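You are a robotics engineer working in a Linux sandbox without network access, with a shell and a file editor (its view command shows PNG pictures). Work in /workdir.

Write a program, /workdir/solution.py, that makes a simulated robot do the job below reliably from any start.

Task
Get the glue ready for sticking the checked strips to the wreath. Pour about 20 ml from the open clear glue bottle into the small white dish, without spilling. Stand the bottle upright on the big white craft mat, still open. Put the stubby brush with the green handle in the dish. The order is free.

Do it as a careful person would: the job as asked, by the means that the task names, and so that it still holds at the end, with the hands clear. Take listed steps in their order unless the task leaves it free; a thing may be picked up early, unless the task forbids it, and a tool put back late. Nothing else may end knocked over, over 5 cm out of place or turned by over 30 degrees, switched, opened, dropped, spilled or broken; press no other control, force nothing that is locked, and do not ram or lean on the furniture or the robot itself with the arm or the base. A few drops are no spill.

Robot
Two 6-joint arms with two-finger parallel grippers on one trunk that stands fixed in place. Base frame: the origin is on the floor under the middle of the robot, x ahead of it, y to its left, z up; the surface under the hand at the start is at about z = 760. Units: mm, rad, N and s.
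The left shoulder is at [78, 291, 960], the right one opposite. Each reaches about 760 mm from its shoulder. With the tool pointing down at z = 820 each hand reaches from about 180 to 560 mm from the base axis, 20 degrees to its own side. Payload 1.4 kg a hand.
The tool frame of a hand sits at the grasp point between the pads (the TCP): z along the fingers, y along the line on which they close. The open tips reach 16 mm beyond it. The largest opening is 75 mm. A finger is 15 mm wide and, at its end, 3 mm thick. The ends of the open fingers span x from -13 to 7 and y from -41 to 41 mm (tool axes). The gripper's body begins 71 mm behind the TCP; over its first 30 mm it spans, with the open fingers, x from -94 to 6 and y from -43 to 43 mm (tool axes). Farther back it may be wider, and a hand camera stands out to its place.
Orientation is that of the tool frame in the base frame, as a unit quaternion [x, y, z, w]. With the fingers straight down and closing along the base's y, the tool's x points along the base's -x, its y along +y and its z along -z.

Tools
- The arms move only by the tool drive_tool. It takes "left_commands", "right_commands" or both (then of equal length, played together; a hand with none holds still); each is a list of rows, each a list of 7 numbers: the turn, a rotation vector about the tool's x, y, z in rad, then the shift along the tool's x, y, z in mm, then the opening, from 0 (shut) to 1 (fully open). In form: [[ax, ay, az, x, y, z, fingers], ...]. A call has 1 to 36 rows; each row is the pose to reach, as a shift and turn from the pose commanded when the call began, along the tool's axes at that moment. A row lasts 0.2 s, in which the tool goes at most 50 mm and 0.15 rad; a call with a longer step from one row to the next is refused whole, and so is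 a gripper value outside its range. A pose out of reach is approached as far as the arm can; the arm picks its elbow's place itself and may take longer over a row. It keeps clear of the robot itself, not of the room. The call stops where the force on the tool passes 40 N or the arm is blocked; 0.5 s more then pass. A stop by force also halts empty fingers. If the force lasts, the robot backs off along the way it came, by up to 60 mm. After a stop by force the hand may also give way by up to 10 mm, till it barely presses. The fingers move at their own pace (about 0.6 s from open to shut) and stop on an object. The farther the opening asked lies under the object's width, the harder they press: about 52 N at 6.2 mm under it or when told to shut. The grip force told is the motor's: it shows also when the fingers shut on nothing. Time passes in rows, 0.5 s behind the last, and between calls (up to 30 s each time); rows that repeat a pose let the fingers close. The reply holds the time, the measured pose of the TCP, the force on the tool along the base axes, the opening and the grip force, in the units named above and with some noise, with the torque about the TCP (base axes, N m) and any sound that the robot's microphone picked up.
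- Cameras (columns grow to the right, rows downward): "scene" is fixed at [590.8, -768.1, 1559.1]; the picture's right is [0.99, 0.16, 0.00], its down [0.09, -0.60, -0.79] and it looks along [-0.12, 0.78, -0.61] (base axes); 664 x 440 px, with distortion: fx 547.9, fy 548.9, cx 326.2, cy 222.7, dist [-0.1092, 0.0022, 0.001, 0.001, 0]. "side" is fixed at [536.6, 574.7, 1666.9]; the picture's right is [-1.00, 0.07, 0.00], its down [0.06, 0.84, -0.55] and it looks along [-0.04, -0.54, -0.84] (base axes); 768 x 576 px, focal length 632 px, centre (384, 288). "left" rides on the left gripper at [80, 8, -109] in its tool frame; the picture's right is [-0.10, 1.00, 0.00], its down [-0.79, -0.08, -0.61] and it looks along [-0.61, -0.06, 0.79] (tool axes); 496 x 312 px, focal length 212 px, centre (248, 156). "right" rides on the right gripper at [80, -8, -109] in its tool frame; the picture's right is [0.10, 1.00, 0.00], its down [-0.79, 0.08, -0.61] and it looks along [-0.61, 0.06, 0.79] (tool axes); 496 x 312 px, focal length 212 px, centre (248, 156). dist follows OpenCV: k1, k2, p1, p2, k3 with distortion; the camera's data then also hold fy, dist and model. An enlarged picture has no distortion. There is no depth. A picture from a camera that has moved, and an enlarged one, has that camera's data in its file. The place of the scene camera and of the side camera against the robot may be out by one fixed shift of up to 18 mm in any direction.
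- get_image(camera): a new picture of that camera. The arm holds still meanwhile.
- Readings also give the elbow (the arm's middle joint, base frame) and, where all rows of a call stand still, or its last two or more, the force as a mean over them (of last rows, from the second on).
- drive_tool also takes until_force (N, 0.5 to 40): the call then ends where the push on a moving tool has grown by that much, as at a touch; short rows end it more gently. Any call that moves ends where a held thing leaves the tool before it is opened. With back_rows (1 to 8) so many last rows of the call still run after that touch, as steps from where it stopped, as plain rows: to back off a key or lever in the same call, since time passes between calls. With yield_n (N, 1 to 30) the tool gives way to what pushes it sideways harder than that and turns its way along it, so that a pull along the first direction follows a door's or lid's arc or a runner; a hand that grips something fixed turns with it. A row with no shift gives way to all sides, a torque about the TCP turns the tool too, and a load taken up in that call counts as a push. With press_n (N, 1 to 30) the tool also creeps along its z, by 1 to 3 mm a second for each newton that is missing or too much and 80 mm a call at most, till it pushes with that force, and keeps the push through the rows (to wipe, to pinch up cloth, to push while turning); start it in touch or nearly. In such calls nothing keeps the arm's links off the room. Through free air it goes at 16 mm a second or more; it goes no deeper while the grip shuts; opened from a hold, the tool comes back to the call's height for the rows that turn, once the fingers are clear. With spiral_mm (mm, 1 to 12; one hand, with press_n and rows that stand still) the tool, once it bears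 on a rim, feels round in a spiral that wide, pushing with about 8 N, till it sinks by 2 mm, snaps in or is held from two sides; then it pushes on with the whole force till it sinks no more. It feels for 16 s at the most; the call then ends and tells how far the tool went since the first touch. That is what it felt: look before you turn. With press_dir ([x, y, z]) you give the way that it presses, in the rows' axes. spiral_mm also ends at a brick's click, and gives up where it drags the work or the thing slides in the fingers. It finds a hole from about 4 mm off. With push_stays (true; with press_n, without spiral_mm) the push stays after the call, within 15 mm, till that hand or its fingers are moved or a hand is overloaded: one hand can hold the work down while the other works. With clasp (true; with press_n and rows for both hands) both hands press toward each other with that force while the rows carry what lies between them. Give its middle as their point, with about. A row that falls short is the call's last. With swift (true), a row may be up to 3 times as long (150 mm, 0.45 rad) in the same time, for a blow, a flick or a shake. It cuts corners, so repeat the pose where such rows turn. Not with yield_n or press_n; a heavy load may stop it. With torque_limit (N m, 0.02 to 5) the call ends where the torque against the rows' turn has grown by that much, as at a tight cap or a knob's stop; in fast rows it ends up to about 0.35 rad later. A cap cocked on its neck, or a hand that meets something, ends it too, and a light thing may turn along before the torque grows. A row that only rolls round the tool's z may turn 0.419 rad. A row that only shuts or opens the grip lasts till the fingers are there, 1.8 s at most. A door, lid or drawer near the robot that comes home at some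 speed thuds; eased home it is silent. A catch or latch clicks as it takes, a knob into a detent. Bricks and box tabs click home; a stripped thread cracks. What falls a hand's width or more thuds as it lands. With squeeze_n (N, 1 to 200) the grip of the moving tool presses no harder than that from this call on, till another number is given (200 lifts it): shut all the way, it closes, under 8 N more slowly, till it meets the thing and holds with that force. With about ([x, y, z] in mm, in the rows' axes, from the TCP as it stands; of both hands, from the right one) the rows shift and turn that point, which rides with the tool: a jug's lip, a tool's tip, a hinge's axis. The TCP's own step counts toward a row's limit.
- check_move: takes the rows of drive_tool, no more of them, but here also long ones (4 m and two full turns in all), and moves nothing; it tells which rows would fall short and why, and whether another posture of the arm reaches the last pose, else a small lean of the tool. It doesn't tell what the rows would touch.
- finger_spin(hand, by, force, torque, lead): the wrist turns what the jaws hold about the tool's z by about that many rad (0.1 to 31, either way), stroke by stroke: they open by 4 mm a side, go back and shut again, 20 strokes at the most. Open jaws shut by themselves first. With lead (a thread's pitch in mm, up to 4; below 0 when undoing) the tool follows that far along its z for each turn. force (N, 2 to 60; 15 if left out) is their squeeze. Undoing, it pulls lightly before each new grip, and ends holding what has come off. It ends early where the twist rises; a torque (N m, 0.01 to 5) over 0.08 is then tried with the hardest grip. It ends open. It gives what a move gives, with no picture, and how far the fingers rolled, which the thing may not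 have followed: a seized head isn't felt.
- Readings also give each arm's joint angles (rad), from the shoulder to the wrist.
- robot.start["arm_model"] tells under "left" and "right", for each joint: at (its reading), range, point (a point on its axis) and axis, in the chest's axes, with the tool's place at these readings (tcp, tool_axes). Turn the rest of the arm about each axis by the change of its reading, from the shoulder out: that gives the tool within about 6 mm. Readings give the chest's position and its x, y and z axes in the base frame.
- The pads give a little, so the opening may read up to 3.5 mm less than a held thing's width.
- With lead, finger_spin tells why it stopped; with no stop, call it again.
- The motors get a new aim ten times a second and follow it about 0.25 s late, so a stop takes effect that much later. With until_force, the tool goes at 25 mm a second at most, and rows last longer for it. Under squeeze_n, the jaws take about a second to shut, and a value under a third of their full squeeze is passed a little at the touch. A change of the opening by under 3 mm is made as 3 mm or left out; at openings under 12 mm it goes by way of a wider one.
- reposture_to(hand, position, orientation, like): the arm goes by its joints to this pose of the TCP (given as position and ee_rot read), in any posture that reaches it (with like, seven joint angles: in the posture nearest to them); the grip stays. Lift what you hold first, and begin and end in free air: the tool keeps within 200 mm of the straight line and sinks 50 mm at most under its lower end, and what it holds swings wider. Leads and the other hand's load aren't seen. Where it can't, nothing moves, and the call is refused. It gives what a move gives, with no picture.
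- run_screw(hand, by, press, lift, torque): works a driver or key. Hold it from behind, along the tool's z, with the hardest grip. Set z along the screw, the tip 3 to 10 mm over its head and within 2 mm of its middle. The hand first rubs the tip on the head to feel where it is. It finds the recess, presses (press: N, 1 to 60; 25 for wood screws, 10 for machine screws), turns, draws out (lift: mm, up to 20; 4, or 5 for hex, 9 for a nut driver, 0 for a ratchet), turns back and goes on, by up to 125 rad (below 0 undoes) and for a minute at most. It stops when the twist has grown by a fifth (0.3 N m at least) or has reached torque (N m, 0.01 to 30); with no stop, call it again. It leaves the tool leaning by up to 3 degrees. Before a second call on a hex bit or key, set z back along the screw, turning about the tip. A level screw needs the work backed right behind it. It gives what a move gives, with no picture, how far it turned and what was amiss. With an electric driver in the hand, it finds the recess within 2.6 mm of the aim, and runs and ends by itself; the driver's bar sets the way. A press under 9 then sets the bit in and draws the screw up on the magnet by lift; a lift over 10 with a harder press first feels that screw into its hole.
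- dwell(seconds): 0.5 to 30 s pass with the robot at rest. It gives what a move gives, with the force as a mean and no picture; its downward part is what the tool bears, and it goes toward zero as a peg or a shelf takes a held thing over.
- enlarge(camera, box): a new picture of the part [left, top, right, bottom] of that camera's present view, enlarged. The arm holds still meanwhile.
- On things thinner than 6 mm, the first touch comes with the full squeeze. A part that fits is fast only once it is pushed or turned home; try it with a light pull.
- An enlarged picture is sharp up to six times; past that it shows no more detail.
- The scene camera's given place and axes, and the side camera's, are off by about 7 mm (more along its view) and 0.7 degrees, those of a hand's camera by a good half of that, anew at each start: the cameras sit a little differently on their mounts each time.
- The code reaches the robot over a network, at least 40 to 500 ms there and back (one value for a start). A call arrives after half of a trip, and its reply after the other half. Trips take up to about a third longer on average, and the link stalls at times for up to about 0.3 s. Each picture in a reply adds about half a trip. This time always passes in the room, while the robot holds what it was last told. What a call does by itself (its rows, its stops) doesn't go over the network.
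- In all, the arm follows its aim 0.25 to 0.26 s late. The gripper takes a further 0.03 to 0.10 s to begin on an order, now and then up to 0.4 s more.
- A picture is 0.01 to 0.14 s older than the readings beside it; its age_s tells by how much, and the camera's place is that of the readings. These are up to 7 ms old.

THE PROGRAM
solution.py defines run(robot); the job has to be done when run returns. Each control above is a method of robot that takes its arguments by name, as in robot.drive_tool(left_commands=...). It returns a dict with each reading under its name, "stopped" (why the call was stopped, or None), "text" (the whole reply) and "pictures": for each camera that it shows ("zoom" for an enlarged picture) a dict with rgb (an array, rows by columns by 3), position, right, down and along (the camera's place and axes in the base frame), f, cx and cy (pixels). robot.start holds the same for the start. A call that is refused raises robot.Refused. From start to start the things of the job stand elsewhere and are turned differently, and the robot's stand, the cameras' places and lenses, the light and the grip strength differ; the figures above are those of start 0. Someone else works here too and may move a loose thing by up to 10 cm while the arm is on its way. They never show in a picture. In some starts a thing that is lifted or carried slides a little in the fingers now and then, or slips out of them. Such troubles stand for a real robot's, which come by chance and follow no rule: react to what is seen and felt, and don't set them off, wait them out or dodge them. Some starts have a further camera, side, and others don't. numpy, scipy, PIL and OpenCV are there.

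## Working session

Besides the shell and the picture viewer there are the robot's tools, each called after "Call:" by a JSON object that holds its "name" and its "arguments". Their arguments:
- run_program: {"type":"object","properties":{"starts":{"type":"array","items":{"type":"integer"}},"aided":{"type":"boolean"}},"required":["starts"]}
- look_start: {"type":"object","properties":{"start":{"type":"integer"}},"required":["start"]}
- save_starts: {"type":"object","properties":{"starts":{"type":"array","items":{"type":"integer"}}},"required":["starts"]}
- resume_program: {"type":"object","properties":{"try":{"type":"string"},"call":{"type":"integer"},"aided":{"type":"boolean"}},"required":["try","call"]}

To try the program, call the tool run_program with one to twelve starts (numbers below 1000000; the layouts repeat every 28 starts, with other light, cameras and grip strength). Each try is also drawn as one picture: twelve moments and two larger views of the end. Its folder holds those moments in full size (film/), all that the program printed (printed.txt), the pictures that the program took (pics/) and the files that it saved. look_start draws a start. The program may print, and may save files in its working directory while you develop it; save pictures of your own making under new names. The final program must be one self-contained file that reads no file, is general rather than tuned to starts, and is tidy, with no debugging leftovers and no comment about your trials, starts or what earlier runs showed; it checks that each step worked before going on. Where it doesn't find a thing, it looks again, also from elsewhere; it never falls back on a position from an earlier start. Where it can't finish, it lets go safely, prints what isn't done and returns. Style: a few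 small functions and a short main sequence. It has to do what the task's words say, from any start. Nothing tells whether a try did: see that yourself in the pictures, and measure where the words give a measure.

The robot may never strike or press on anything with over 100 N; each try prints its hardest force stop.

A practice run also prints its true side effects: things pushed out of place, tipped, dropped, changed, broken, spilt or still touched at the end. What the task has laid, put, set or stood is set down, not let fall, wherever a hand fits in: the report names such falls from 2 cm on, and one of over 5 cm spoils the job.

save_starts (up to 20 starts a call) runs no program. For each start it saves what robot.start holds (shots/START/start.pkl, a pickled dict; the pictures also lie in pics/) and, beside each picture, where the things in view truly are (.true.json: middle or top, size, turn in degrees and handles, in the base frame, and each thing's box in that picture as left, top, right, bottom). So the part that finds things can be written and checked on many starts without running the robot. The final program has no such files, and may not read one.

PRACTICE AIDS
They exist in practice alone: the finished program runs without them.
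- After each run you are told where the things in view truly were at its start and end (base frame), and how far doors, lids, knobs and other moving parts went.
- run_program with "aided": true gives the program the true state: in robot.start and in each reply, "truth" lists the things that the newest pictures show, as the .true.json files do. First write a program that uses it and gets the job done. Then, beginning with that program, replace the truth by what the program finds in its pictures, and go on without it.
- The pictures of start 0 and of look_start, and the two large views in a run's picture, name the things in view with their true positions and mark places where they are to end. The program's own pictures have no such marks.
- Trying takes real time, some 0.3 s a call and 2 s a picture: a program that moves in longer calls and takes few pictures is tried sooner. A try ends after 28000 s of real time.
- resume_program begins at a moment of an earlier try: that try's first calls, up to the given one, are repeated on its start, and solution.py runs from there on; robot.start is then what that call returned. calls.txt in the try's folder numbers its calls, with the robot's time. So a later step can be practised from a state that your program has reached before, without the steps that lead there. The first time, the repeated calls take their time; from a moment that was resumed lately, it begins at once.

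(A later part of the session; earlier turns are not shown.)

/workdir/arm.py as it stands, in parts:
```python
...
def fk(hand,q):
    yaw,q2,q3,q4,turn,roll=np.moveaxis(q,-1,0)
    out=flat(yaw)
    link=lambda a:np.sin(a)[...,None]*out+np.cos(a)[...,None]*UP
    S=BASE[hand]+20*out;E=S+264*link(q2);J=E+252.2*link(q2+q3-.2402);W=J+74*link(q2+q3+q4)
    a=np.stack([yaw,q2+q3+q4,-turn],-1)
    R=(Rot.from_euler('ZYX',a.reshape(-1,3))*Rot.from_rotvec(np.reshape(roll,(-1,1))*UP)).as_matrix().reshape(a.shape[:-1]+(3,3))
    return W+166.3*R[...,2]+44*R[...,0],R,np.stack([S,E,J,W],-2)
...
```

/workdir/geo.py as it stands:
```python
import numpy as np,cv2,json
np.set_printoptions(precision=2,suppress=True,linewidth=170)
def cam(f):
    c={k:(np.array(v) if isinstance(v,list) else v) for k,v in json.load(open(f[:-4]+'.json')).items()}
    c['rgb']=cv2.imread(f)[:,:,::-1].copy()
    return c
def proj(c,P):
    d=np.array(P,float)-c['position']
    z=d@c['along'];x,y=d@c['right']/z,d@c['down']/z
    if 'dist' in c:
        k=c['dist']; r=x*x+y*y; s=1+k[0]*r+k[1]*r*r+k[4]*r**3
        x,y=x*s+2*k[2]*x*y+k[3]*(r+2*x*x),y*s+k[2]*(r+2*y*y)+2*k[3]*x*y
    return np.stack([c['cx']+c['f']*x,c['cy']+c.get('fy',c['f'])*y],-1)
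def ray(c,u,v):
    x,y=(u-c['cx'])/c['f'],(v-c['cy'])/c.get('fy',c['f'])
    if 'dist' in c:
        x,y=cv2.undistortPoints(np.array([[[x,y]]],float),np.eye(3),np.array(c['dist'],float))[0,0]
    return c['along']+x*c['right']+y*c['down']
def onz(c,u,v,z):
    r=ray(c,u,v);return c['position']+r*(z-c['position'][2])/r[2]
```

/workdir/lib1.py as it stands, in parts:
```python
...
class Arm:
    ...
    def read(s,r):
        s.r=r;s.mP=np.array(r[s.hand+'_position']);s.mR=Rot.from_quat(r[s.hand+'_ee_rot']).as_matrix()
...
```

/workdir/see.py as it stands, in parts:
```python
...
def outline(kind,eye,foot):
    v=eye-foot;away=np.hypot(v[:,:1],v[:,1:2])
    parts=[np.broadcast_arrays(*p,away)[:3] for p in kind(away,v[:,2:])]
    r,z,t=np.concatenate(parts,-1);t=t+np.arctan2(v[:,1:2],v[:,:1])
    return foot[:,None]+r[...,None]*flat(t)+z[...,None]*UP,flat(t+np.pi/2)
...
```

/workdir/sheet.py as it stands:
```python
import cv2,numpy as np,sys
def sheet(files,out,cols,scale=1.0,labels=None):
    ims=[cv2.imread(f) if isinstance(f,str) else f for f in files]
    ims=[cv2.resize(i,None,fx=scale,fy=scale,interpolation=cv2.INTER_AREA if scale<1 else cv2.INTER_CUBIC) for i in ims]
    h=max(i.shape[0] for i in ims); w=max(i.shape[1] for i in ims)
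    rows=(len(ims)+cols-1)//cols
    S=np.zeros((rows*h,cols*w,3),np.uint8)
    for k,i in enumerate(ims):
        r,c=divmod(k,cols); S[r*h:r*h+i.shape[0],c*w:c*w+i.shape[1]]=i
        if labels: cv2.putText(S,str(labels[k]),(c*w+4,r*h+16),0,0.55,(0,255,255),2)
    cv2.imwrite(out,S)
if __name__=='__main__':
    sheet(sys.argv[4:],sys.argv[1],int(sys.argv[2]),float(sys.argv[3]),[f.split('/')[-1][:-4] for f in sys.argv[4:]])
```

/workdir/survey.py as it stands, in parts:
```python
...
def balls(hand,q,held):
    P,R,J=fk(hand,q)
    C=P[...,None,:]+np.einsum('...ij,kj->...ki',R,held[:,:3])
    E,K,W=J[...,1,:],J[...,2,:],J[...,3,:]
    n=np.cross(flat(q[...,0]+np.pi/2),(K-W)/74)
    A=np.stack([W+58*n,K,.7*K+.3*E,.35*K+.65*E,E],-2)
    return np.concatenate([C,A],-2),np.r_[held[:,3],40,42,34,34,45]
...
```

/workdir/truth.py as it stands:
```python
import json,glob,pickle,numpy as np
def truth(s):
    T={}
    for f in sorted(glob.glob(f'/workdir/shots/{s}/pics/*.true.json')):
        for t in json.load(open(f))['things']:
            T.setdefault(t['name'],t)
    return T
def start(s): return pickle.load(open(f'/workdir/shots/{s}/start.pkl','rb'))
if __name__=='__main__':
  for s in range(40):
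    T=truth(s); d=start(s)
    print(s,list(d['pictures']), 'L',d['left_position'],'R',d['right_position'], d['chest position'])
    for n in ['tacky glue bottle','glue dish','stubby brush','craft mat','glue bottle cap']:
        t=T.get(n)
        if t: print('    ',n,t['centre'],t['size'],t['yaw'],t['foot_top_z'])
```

View /workdir/v/a.png

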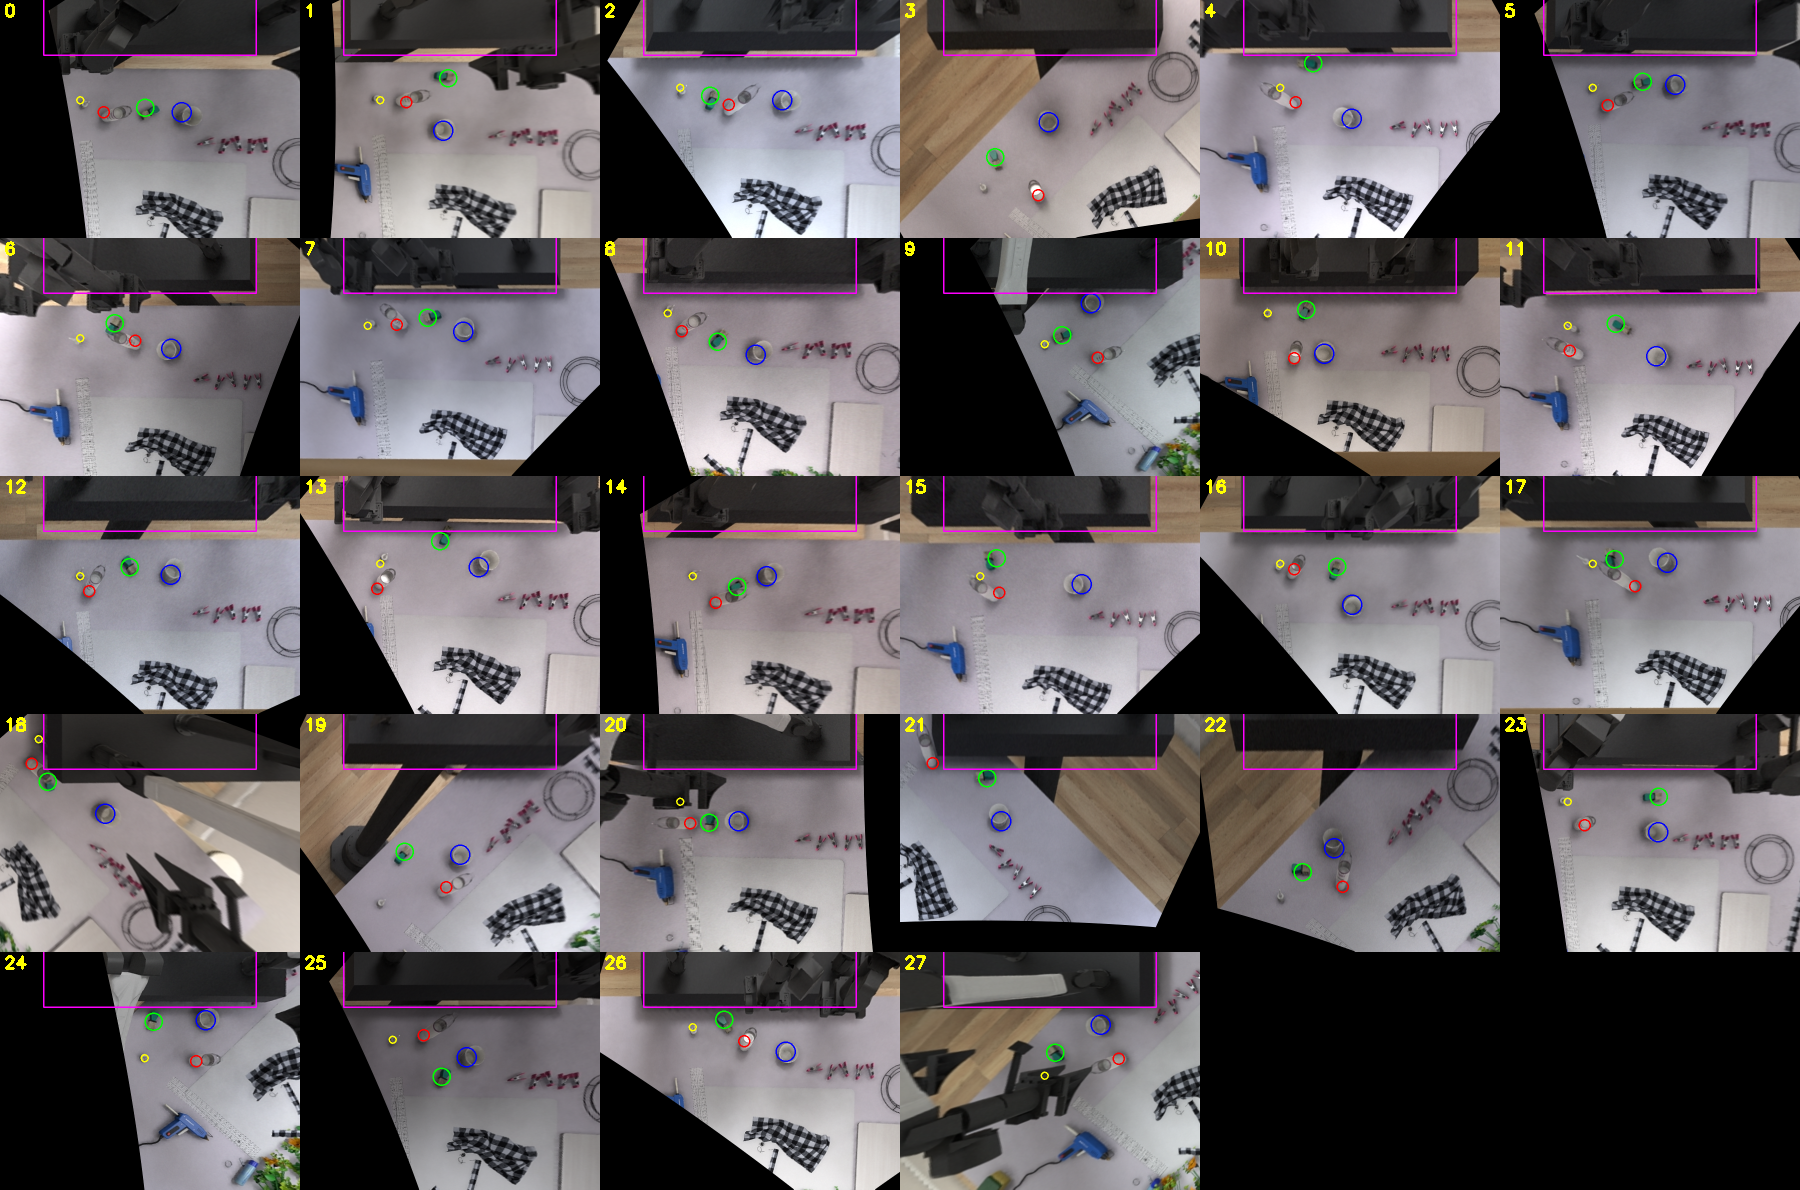

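View /workdir/v/b.png

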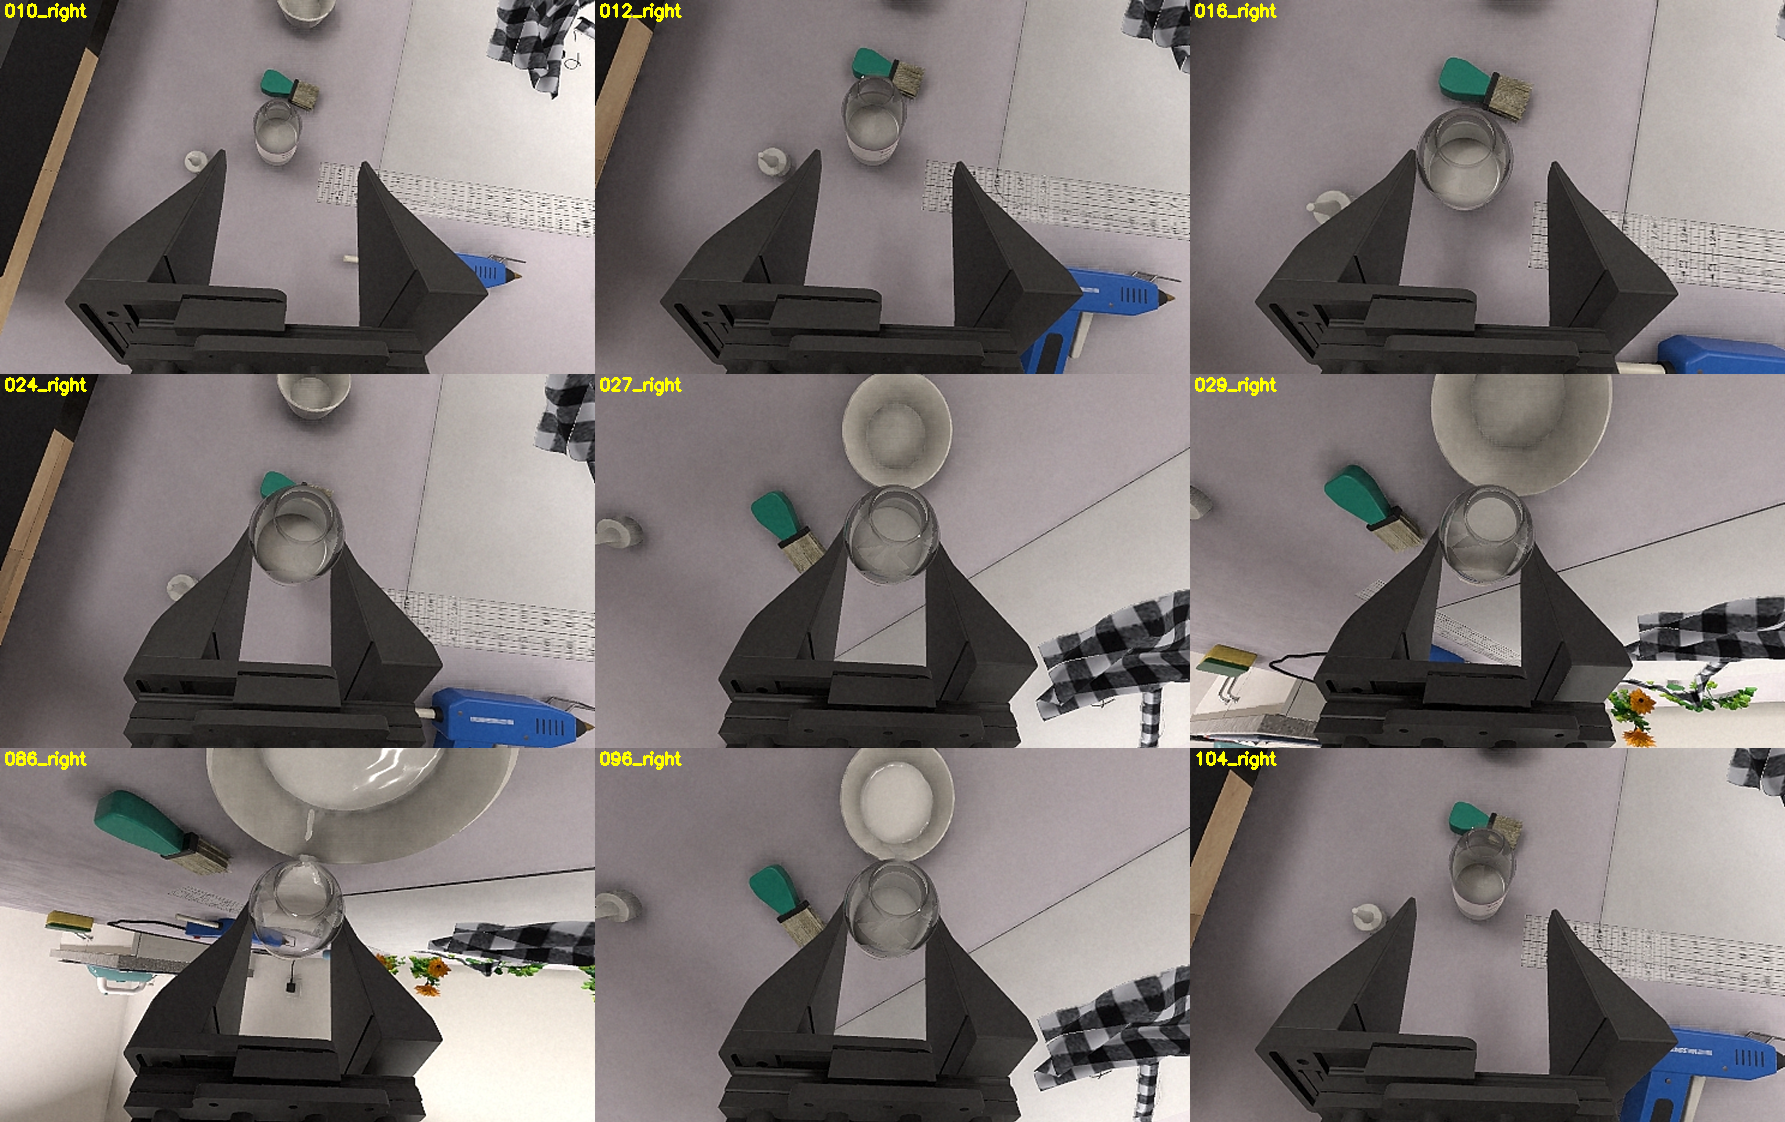

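```bash
mkdir -p /workdir/src && cd /workdir && cat > src/a_geometry.py <<'E'
"""Pours 20 ml of glue into the dish, stands the bottle on the mat and puts the brush in the dish.

Lengths are in mm. A pose is a 4 x 4 frame, and a hold is the tool's frame within a thing's frame.
"""
import cv2
import numpy as np
from numpy.linalg import inv, norm
from scipy import ndimage, optimize
from scipy.spatial.transform import Rotation

X, Y, Z = np.eye(3)
TABLE = 760.
PORTION = 20.
BOTTLE_RADIUS, BOTTLE_HEIGHT = 22.5, 116.
DISH_RADIUS, DISH_HEIGHT = 37.3, 28.5
MAT_SIZE = np.array([638., 429.])
CLUTTER_HEIGHT, CAP_HEIGHT = 28., 38.

SHOULDERS = {'left': np.array([60., 300, 960]), 'right': np.array([60., -300, 960])}
UPPER_ARM, FOREARM, WRIST, ELBOW_OFFSET = 264., 252.2, 74., .2402
JOINT_RANGE = np.array([[-2.5, -1.536, .035, -1.536, -1.536, -2.059], [2.5, 2.059, 3.054, 1.536, 1.536, 2.059]])
CROSSBAR_MIDDLE, CROSSBAR_HALF = np.array([50., 0, 822]), np.array([120., 425, 28])
WIDE_OPEN = 75.


class Trouble(Exception):
    """A step did not work."""


# ---------------------------------------------------------------- frames and kinematics

def at(position):
    """Frames that only shift."""
    frame = np.tile(np.eye(4), np.shape(position)[:-1] + (1, 1))
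    frame[..., :3, 3] = position
    return frame


def turn(axis, degrees):
    """Frames that only turn."""
    frame = np.tile(np.eye(4), (np.size(degrees), 1, 1))
    frame[:, :3, :3] = Rotation.from_rotvec(np.outer(np.radians(degrees), axis)).as_matrix()
    return frame.reshape(np.shape(degrees) + (4, 4))


def origin(frame):
    return frame[..., :3, 3]


def carry(frame, points):
    """Points of a frame in the coordinates that the frame is given in."""
    return points @ np.swapaxes(frame[..., :3, :3], -1, -2) + origin(frame)[..., None, :]


def bearing(angle):
    return np.stack([np.cos(angle), np.sin(angle), np.zeros_like(angle)], -1)


def mesh(*axes):
    """Every combination of the values, one to a row."""
    return np.stack(np.meshgrid(*axes, indexing='ij'), -1).reshape(-1, len(axes))


def inverse(side, tool):
    """Joint angles for tool poses, and the play left to the limits (mm of reach, 0.01 rad of a joint)."""
    x, y, z = (tool[..., :3, k] for k in range(3))
    hand = origin(tool) - 166.3 * z - 44 * x - SHOULDERS[side]
    yaw = np.arctan2(hand[..., 1], hand[..., 0])
    out = bearing(yaw)
    swing = np.arcsin(np.clip(z[..., 1] * out[..., 0] - z[..., 0] * out[..., 1], -1, 1))
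    dip = (np.arctan2(-z[..., 2], (z * out).sum(-1)) + 2) % (2 * np.pi) - 2
    ahead = norm(hand[..., :2], axis=-1) - 20 - WRIST * np.cos(dip)
    above = hand[..., 2] + WRIST * np.sin(dip)
    span = np.hypot(ahead, above)
    bend = np.arccos(np.clip((span ** 2 - UPPER_ARM ** 2 - FOREARM ** 2) / (2 * UPPER_ARM * FOREARM), -1, 1))
    lift = np.arctan2(ahead, above) - np.arctan2(FOREARM * np.sin(bend), UPPER_ARM + FOREARM * np.cos(bend))
    under = -np.sin(dip)[..., None] * out - np.cos(dip)[..., None] * Z
    roll = np.arctan2(-(y * under).sum(-1), (x * under).sum(-1))
    elbow = bend + ELBOW_OFFSET
    joints = np.stack([yaw, lift, elbow, dip + np.pi / 2 - lift - elbow, swing, roll], -1)
    play = 100 * np.minimum(joints - JOINT_RANGE[0], JOINT_RANGE[1] - joints).min(-1)
    return joints, np.minimum(play, UPPER_ARM + FOREARM - span)


def forward(side, joints):
    """Tool poses for joint angles, and the middles of six balls round the elbow, forearm and wrist."""
    yaw, lift, bend, flex, swing, roll = np.moveaxis(joints, -1, 0)
    out = bearing(yaw)

    def link(lean):
        return np.sin(lean)[..., None] * out + np.cos(lean)[..., None] * Z

    elbow = SHOULDERS[side] + 20 * out + UPPER_ARM * link(lift)
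    wrist = elbow + FOREARM * link(lift + bend - ELBOW_OFFSET)
    lean = lift + bend + flex
    hand = wrist + WRIST * link(lean)
    tool = (at(hand) @ turn(Z, np.degrees(yaw)) @ turn(Y, np.degrees(lean)) @ turn(X, -np.degrees(swing))
            @ turn(Z, np.degrees(roll)) @ at([44, 0, 166.3]))
    forearm = [wrist + share * (elbow - wrist) for share in (0, .3, .65, 1)]
    return tool, np.stack([hand, hand + 58 * link(lean - np.pi / 2), *forearm], -2)


def hand_balls(opening):
    """Rows of x, y, z and radius that fill the hand, the four at the fingertips first."""
    finger = np.array([[-3, 3, 10, 7], [-5, 8, -12, 13], [-8, 13, -45, 17], [-35, 10, -40, 16],
                       [-65, 9, -52, 13], [-90, 9, -52, 12]]) + [0, opening / 2, 0, 0]
    half = np.vstack([finger, [[-15, 26, -80, 22], [-72, 26, -80, 22]]])
    middle = [[-44, 0, -115, 34], [25, 0, -113, 12], [55, 0, -113, 12], [88, 0, -118, 24]]
    return np.vstack([np.hstack([half, half * [1, -1, 1, 1]]).reshape(-1, 4), middle])


def between(start, goal):
    """Close-set poses along the straight way."""
    share = np.linspace(0, 1, 200)
    twist = Rotation.from_matrix(start[:3, :3].T @ goal[:3, :3]).as_rotvec()
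    return at(share[:, None] * (origin(goal) - origin(start))) @ start @ turn(twist, np.degrees(share))


def paced(path, stride):
    """Thins close-set poses to steps of at most this many mm, with a radian counting as 350."""
    steps = inv(path[:-1]) @ path[1:]
    length = np.cumsum(np.maximum(norm(origin(steps), axis=1), 350 * Rotation.from_matrix(steps[:, :3, :3]).magnitude()))
    marks = np.linspace(0, length[-1], int(length[-1] / stride) + 2)[1:]
    return path[1:][np.searchsorted(length, marks - 1e-9)]


E
cat > tk.py <<'E'
import sys;sys.path.insert(0,'src')
from a_geometry import *
import arm
from truth import *
from geo import cam
np.set_printoptions(precision=2,suppress=True,linewidth=170)
q=np.array([[.3,.5,1.5,.4,.6,-1.],[-.3,.2,1.9,1.2,-.6,1.7]])
T,B=forward('left',q);P,R,J=arm.fk('left',q);print(np.abs(origin(T)-P).max(),np.abs(T[:,:3,:3]-R).max(),inverse('left',T))
import survey
print(survey.balls('left',q,survey.hand_balls(30))[0][0,-5:],B[0])
def occl(s,camn,qs):
    c=cam(f'shots/{s}/pics/000_{camn}.png');T=truth(s);M=T['craft mat'];a=np.radians(M['yaw']+90);m=np.array(M['centre']);ex,ey=bearing(a),bearing(a+np.pi/2)
    pts={n[-6:]:np.array(T[n]['centre']) for n in('tacky glue bottle','glue dish','stubby brush','glue bottle cap') if n in T}
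    for y in(-150,0,150): pts[f'm{y}']=m-150*ex+y*ey
    out=[]
    for side,q in qs.items():
        tool,B=forward(side,q);h=hand_balls(75)
        C=np.vstack([carry(tool,h[:,:3]),B,np.linspace(SHOULDERS[side]-60*Z,B[-1],7)]);r=np.r_[h[:,3],[40]*13]
        for n,p in pts.items():
            d=c['position']-p;d/=norm(d);g=(norm(np.cross(C-p,d),axis=1)-r).min()
            if g<35: out.append(f'{side[0]}:{n}:{g:.0f}')
    return out
for name,q in (('y50',[.87,0,1.9,1.1,0,0]),('y85',[1.5,-.2,2.1,1.1,0,0]),('y115',[2.0,-.2,2.1,1.1,0,0])):
    q=np.array(q);qs={'left':q,'right':q*[-1,1,1,1,1,1]};print(name,origin(forward('left',q)[0]),forward('left',q)[1][-1])
    for s in range(40):
        for camn in('scene','side'):
            o=occl(s,camn,qs)
            if o: print('  ',s,camn,o)
print(np.array([cam(f'shots/{s}/pics/000_scene.png')['position'] for s in range(40)]).round().tolist())
E
python3 tk.py
```

```text
5.684341886080802e-14 3.3306690738754696e-16 (array([[ 0.3,  0.5,  1.5,  0.4,  0.6, -1. ],
       [-0.3,  0.2,  1.9,  1.2, -0.6,  1.7]]), array([93.6, 33.6]))
[[ 525.28  443.93 1128.91]
 [ 436.67  416.52 1144.3 ]
 [ 365.67  394.56 1158.51]
 [ 282.85  368.93 1175.1 ]
 [ 200.02  343.31 1191.68]] [[ 484.42  431.29 1089.73]
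 [ 525.28  443.93 1128.91]
 [ 436.67  416.52 1144.3 ]
 [ 365.67  394.56 1158.51]
 [ 282.85  368.93 1175.1 ]
 [ 200.02  343.31 1191.68]]
y50 [228.66 499.91 957.48] [  72.9   315.29 1224.  ]
   18 scene ['r:m0:17', 'r:m150:-11']
   27 scene ['l:bottle:-8', 'l:e dish:12', 'l: brush:-16', 'l:le cap:0']
   29 scene ['r: brush:21', 'r:le cap:25']
   33 scene ['l:e dish:-0', 'l: brush:-16', 'l:le cap:18']
   35 side ['r:bottle:18', 'r:e dish:-20', 'r: brush:12', 'r:le cap:-2', 'r:m-150:0', 'r:m0:-15', 'r:m150:11']
   36 side ['r:bottle:13', 'r: brush:32', 'r:le cap:7']
y85 [ 74.79 508.58 952.22] [  57.7   267.63 1218.74]
   18 scene ['r:bottle:14', 'r:e dish:-27', 'r: brush:11']
   35 side ['r: brush:29']
y115 [-27.02 490.14 952.22] [  73.5   270.49 1218.74]
   18 scene ['r:le cap:32']
[[591.0, -768.0, 1559.0], [505.0, -832.0, 1497.0], [900.0, -703.0, 1466.0], [1198.0, 152.0, 1751.0], [926.0, 649.0, 1661.0], [654.0, -785.0, 1503.0], [731.0, 740.0, 1684.0], [1045.0, 665.0, 2006.0], [628.0, -803.0, 1527.0], [654.0, -436.0, 1596.0], [954.0, -347.0, 1746.0], [843.0, 619.0, 1641.0], [1023.0, -599.0, 1585.0], [746.0, -643.0, 1692.0], [633.0, -815.0, 1470.0], [1059.0, 649.0, 1948.0], [838.0, -520.0, 1699.0], [965.0, 755.0, 1561.0], [-248.0, -960.0, 1447.0], [1023.0, -724.0, 1533.0], [406.0, 748.0, 1615.0], [1213.0, -169.0, 1631.0], [1366.0, -202.0, 1500.0], [534.0, -715.0, 1686.0], [429.0, -481.0, 1607.0], [718.0, -752.0, 1444.0], [842.0, -321.0, 1780.0], [88.0, 1082.0, 1603.0], [676.0, -1103.0, 1628.0], [333.0, -1110.0, 1692.0], [718.0, 1149.0, 1696.0], [1250.0, 84.0, 1710.0], [680.0, -540.0, 1777.0], [20.0, 1058.0, 1806.0], [852.0, 834.0, 1530.0], [896.0, 775.0, 1467.0], [916.0, -568.0, 1617.0], [933.0, -159.0, 1661.0], [868.0, 599.0, 1643.0], [749.0, -871.0, 1451.0]]
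```

```bash
cd /workdir && cat > src/b_vision.py <<'E'
# ---------------------------------------------------------------- pictures

CELL = 2.
GROUND = mesh(np.arange(-100, 1100, CELL), np.arange(-1000, 1000, CELL), [TABLE]).reshape(600, 1000, 3)


def blur(image, sigma):
    return cv2.GaussianBlur(image, (0, 0), sigma)


def project(picture, points):
    """Column and row of points in a picture."""
    rays = points - picture['position']
    depth = np.maximum(rays @ picture['along'], 1)
    x, y = rays @ picture['right'] / depth, rays @ picture['down'] / depth
    k1, k2 = picture.get('dist', (0, 0))[:2]
    square = np.minimum(x * x + y * y, 2)
    bulge = 1 + k1 * square + k2 * square ** 2
    return np.stack([picture['cx'] - .5 + picture['f'] * x * bulge,
                     picture['cy'] - .5 + picture.get('fy', picture['f']) * y * bulge], -1)


def sample(image, pixels):
    """The image's values at pixels given as column and row; not a number outside it."""
    count = pixels.size // 2
    block = np.resize(pixels.astype(np.float32), (count // 1024 + 1, 1024, 2))
    values = cv2.remap(image, block, None, cv2.INTER_LINEAR, borderValue=(np.nan,) * 4)
    return values.reshape(-1, *image.shape[2:])[:count].reshape(pixels.shape[:-1] + image.shape[2:])


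def shades(picture, sigma=.7):
    """Lightness, greenness and warmth as logarithms, so that light and colour cast only add a constant."""
    red, green, blue = np.moveaxis(np.log(blur(picture['rgb'].astype(np.float32), sigma) + 12), -1, 0)
    return np.dstack([(red + green + blue) / 3, green - (red + blue) / 2, red - blue])


def edges(picture, sigma):
    """Edge directions as doubled angles, scaled so that faint edges count nearly as much as strong ones."""
    light, green, _ = cv2.split(shades(picture, max(.6, sigma / 2)))
    slopes = [cv2.Sobel(layer, cv2.CV_32F, 1, 0) + 1j * cv2.Sobel(layer, cv2.CV_32F, 0, 1)
              for layer in (light / 8, blur(green, sigma) * 3 / 8)]
    doubled, energy = sum(s * s for s in slopes), sum(np.abs(s) ** 2 for s in slopes)
    scale = np.sqrt(blur(energy, sigma) * blur(energy, 3 * sigma)) + (.012 / max(1, sigma / 1.2)) ** 2
    return blur(np.dstack([doubled.real, doubled.imag]), sigma) / scale[..., None]


def arc(radius, height, span, count):
    """Radius, height and angle from the viewer of points on a level arc, as the outlines give them."""
    return radius, height, np.radians(span) * (2 * np.arange(count) + 1 - count) / count


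def dish_outline(away, above):
    return [arc(DISH_RADIUS, DISH_HEIGHT, 180, 36)]


def neck_outline(away, above):
    return [arc(BOTTLE_RADIUS, 82, 180, 24), arc(10.2, BOTTLE_HEIGHT, 180, 24)]


def bottle_outline(away, above):
    """Shoulder, sides, top of the label, foot and mouth, seen from so far away and above."""
    behind = np.radians(np.linspace(100, 260, 17))
    lean, leans = np.arctan2(21 - away * np.cos(behind), above - 90), [.22, .26, .32, .7, .8]
    shoulder = np.interp(lean, leans, [22.5, 19.6, 18.6, 18, 12]), np.interp(lean, leans, [82, 94, 97, 98, 104.5]), behind
    graze = np.arccos(BOTTLE_RADIUS / np.maximum(away, 23))
    sides = BOTTLE_RADIUS, np.repeat(np.linspace(8, 80, 7), 2), graze * np.tile([-1, 1], 7)
    return [shoulder, sides, arc(22.6, 64.5, 85, 14), arc(21.5, 1.5, 70, 6), arc(10.2, BOTTLE_HEIGHT, 180, 10)]


def likeness(picture, field, outline, frames):
    """How well a round thing's outline lies on the picture's edges, for each of its frames."""
    eye = np.einsum('nji,nj->ni', frames[:, :3, :3], picture['position'] - origin(frames))
    away = norm(eye[:, :2], axis=1, keepdims=True)
    radius, height, angle = np.concatenate([np.broadcast_arrays(*part, away)[:3] for part in outline(away, eye[:, 2:])], -1)
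    angle = angle + np.arctan2(eye[:, 1:2], eye[:, :1])
    pixels, further = (project(picture, carry(frames, radius[..., None] * bearing(angle + step) + height[..., None] * Z))
                       for step in (0, .002))
    along = np.exp(2j * np.angle((further - pixels) @ [1, 1j]))
    match = -(sample(field, pixels) * np.stack([along.real, along.imag], -1)).sum(-1)
    return np.nansum(match, 1) / np.maximum(np.isfinite(match).sum(1), .6 * match.shape[1])


def locate(picture, outline, guess, reach, lean=0.):
    """The best frame of a round thing within reach (x, y, z) and lean (degrees) of the guess, and its likeness."""
    scale = picture['f'] / norm(origin(guess) + 50 * Z - picture['position'])
    shifts = mesh(*[4 * np.arange(-(half // 4), half // 4 + 1) for half in reach])
    field = edges(picture, max(1, 1.6 * scale))
    scores = [likeness(picture, field, outline, guess @ at(part)) for part in np.array_split(shifts, len(shifts) // 4000 + 1)]
    spread = np.array([3, 3, 3 * (reach[2] > 0), lean, lean])
    middle = at(np.concatenate([np.ravel(part[1]) for part in outline(200., 200.)]).mean() * Z)
    start = guess @ at(shifts[np.concatenate(scores).argmax()]) @ middle

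    def frame(step):
        x, y, z, roll, pitch = step * spread
        return start @ at([x, y, z]) @ turn(roll * X + pitch * Y, 1) @ turn(roll * X + pitch * Y, 1e-9) @ inv(middle)

    return frame
E
cat > /tmp/x.py <<'E'
E
python3 - <<'E'
import re
s=open('/workdir/src/b_vision.py').read()
i=s.index('    def frame(step):')
s=s[:i]+'''    def frame(step):
        x, y, z, roll, pitch = step * spread
        return start @ at([x, y, z]) @ turn(roll * X + pitch * Y, 1) @ inv(middle)

    def misfit(step):
        return .01 * step[3:] @ step[3:] - likeness(picture, field, outline, frame(step)[None])[0]

    step = np.zeros(5)
    for sigma in max(1, 1.2 * scale), max(1, .5 * scale):
        field = edges(picture, sigma)
        simplex = step + np.eye(6, 5) / 2
        step = optimize.minimize(misfit, step, method='Nelder-Mead', tol=.02, options={'initial_simplex': simplex}).x
    return frame(step), -misfit(step)


def top_view(picture, height):
    """The shades over GROUND, taken at this height above it, with those of the bare table as zero."""
    view = sample(shades(picture), project(picture, GROUND + height * Z))
    light, green = view[..., 0], ndimage.uniform_filter(np.nan_to_num(view[..., 1]), 7)
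    near = (np.abs(GROUND[..., :2] - [450, 0]) < [250, 450]).all(-1) & np.isfinite(light)
    near = near if near.any() else np.isfinite(light)
    lit = near & (light > np.percentile(light[near], 90) - .6)
    bare = lit & (green < np.percentile(green[lit], 40))
    return cv2.split(view - np.median(view[bare], axis=0))


def look_up(chart, points):
    """The values of a chart over GROUND under the points."""
    cells = np.clip((points[..., :2] - GROUND[0, 0, :2]) / CELL + .5, 0, np.array(chart.shape) - 1).astype(int)
    return chart[cells[..., 0], cells[..., 1]]


def distance_from(mask):
    return CELL * cv2.distanceTransform((~mask).astype(np.uint8), cv2.DIST_L2, 5)


def find_clutter(picture):
    """Where anything but smooth table or mat is seen, or nothing at all."""
    light, green, warm = top_view(picture, 2)
    rough = blur(np.abs(light - blur(light, 4)), 3)
    return ~((light > -1.1) & (np.abs(blur(green, 2)) < .09) & (np.abs(blur(warm, 2)) < .16) & (rough < .04))


def find_caps(picture):
    """Where small white things stand on the table."""
    light, green, _ = top_view(picture, 10)
    white = blur(np.where(light > -.7, np.clip(green, -.01, .045), np.float32(.045)), 2.5)
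    ring = np.abs(np.hypot(*np.ogrid[-16:17, -16:17]) - 15) < .5
    around = (cv2.dilate(white, ring.astype(np.uint8)) + 2 * cv2.filter2D(white, -1, ring / ring.sum())) / 3
    return (white - around > .02) & (blur(light, 2) > -.5)


def find_mat(picture):
    """The mat's frame, with x along its length, and how well a pale oblong of its size fits there."""
    light, green, warm = top_view(picture, 2)
    green = blur(np.nan_to_num(green), 2)
    plain = (light > -.6) & (np.abs(warm) < .25) & (np.abs(green) < .09)
    pale = np.where(plain, np.clip((green - .022) / .012, -1, 1), np.float32(0))[::2, ::2]
    ahead = np.float32((norm(GROUND[..., :2], axis=-1) < 900) & (GROUND[..., 0] > 250))[::2, ::2]
    size = (MAT_SIZE / 4).astype(int)
    best = 0, None
    for angle in range(180):
        warp = cv2.getRotationMatrix2D((250, 150), angle, 1) + [[0, 0, 0], [0, 0, 100]]
        turned = cv2.warpAffine(pale, warp, (500, 500))
        inner, whole, outer = (cv2.boxFilter(turned, -1, (size + rim).tolist(), normalize=False) for rim in (-16, 0, 16))
        fits = whole + 3 * (2 * whole - inner - outer)
        _, fit, _, cell = cv2.minMaxLoc(fits * cv2.warpAffine(ahead, warp, (500, 500)))
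        column, row = (cv2.invertAffineTransform(warp) @ [*cell, 1]).round().astype(int)
        if fit > best[0]:
            best = fit, at(GROUND[2 * row, 2 * column]) @ turn(Z, 90 - angle)
    return best[1], best[0] / size.prod()


def find_brush(picture, height=0.):
    """The brush's frame (under its handle, x toward the bristles) and how well teal and straw fit there."""
    _, green, warm = top_view(picture, height + 7)
    blobs, _ = ndimage.label((green > .13) & (warm < -.8 * green) & (warm > -2.4 * green))
    straw = GROUND[(warm > .06) & (warm + green > .19) & (warm < 3.5 * green)]
    best = None, 0
    for blob in np.flatnonzero(np.abs(np.bincount(blobs.ravel()) * CELL ** 2 - 1300) < 900):
        handle = GROUND[blobs == blob].mean(0)
        near = straw[np.abs(norm(straw - handle, axis=1) - 41) < 18] - handle
        gaps = norm(near - 39 * bearing(np.radians(np.arange(0, 360, 5)))[:, None], axis=-1)
        votes = ((gaps < 15).sum(1) - ((gaps > 24) & (gaps < 34)).sum(1) / 2) * CELL ** 2 / 700
        if votes.max() > best[1]:
            x, y, _ = near[gaps[votes.argmax()] < 24].mean(0)
            best = at(handle + height * Z) @ turn(Z, np.degrees(np.arctan2(y, x))), votes.max()
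    return best


'''
open('/workdir/src/b_vision.py','w').write(s)
E
cat > mk.sh <<'E'
#!/bin/bash
cd /workdir; cat src/[a-e]_*.py > sol.py
E
chmod +x mk.sh; ./mk.sh
cat > dv.py <<'E'
from sol import *
from geo import cam
from truth import truth,start
from sheet import sheet
import glob,time,sys
np.set_printoptions(precision=2,suppress=True,linewidth=170)
def rp(run,i): return cam(glob.glob(f'/workdir/runs/{run}/pics/{i:03d}*.png')[0])
def sp(s,c='scene'): return cam(f'/workdir/shots/{s}/pics/000_{c}.png')
def rgbtop(c,h=2): return np.nan_to_num(sample(c['rgb'][...,::-1].astype(np.float32),project(c,GROUND+h*Z))).astype(np.uint8)
def px(p): return tuple(((np.array(p[:2])-GROUND[0,0,:2])/2)[::-1].astype(int).tolist())
def tilt(F): return np.degrees(F[:2,2])
def draw(pic,outline,F,k=2,text=''):
    im=cv2.resize(pic['rgb'][...,::-1].copy(),None,fx=k,fy=k,interpolation=cv2.INTER_CUBIC)
    e=(inv(F)@[*pic['position'],1])[:3];away=np.array([[norm(e[:2])]])
    r,h,a=np.concatenate([np.broadcast_arrays(*p,away)[:3] for p in outline(away,e[2])],-1)
    for u in project(pic,carry(F,(r[...,None]*bearing(a+np.arctan2(e[1],e[0]))+h[...,None]*Z)[0])): cv2.circle(im,tuple(((u+.5)*k-.5).round().astype(int).tolist()),1,(0,0,255),-1)
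    cv2.putText(im,text,(4,im.shape[0]-8),0,.5,(0,255,0),1)
    return im
E
cat > u1.py <<'E'
from dv import *
ims=[]
for camn,s in (('scene',4),('side',4),('scene',18),('side',21),('scene',3),('scene',13),('scene',20),('scene',31),('scene',9)):
    c=sp(s,camn);im=rgbtop(c);t=time.time()
    cl=find_clutter(c);cp=find_caps(c);m,sc=find_mat(c)
    im[cl]=im[cl]//2+np.array([100,0,0],np.uint8);im[cp]=(0,0,255)
    cv2.polylines(im,[np.array([px(p) for p in carry(m,np.array([[1,1,0],[1,-1,0],[-1,-1,0],[-1,1,0]])*[319,214.5,0])])],True,(0,255,0))
    ims.append(im[50:500,200:800]);print(s,sc,time.time()-t)
sheet(ims,'v/a.png',3)
E
python3 u1.py
```

```text
4 0.9544825326588491 1.9592974185943604
4 1.2030988251631105 1.8205957412719727
18 1.0609118302915417 1.7748947143554688
21 1.1783126322518074 1.8021273612976074
3 1.0879598505554575 1.7618474960327148
13 1.0009005062305296 1.6876928806304932
20 1.4972600226664903 1.8287084102630615
31 0.7377614269235291 1.668959140777588
9 1.1071019220596015 1.777388095855713
```

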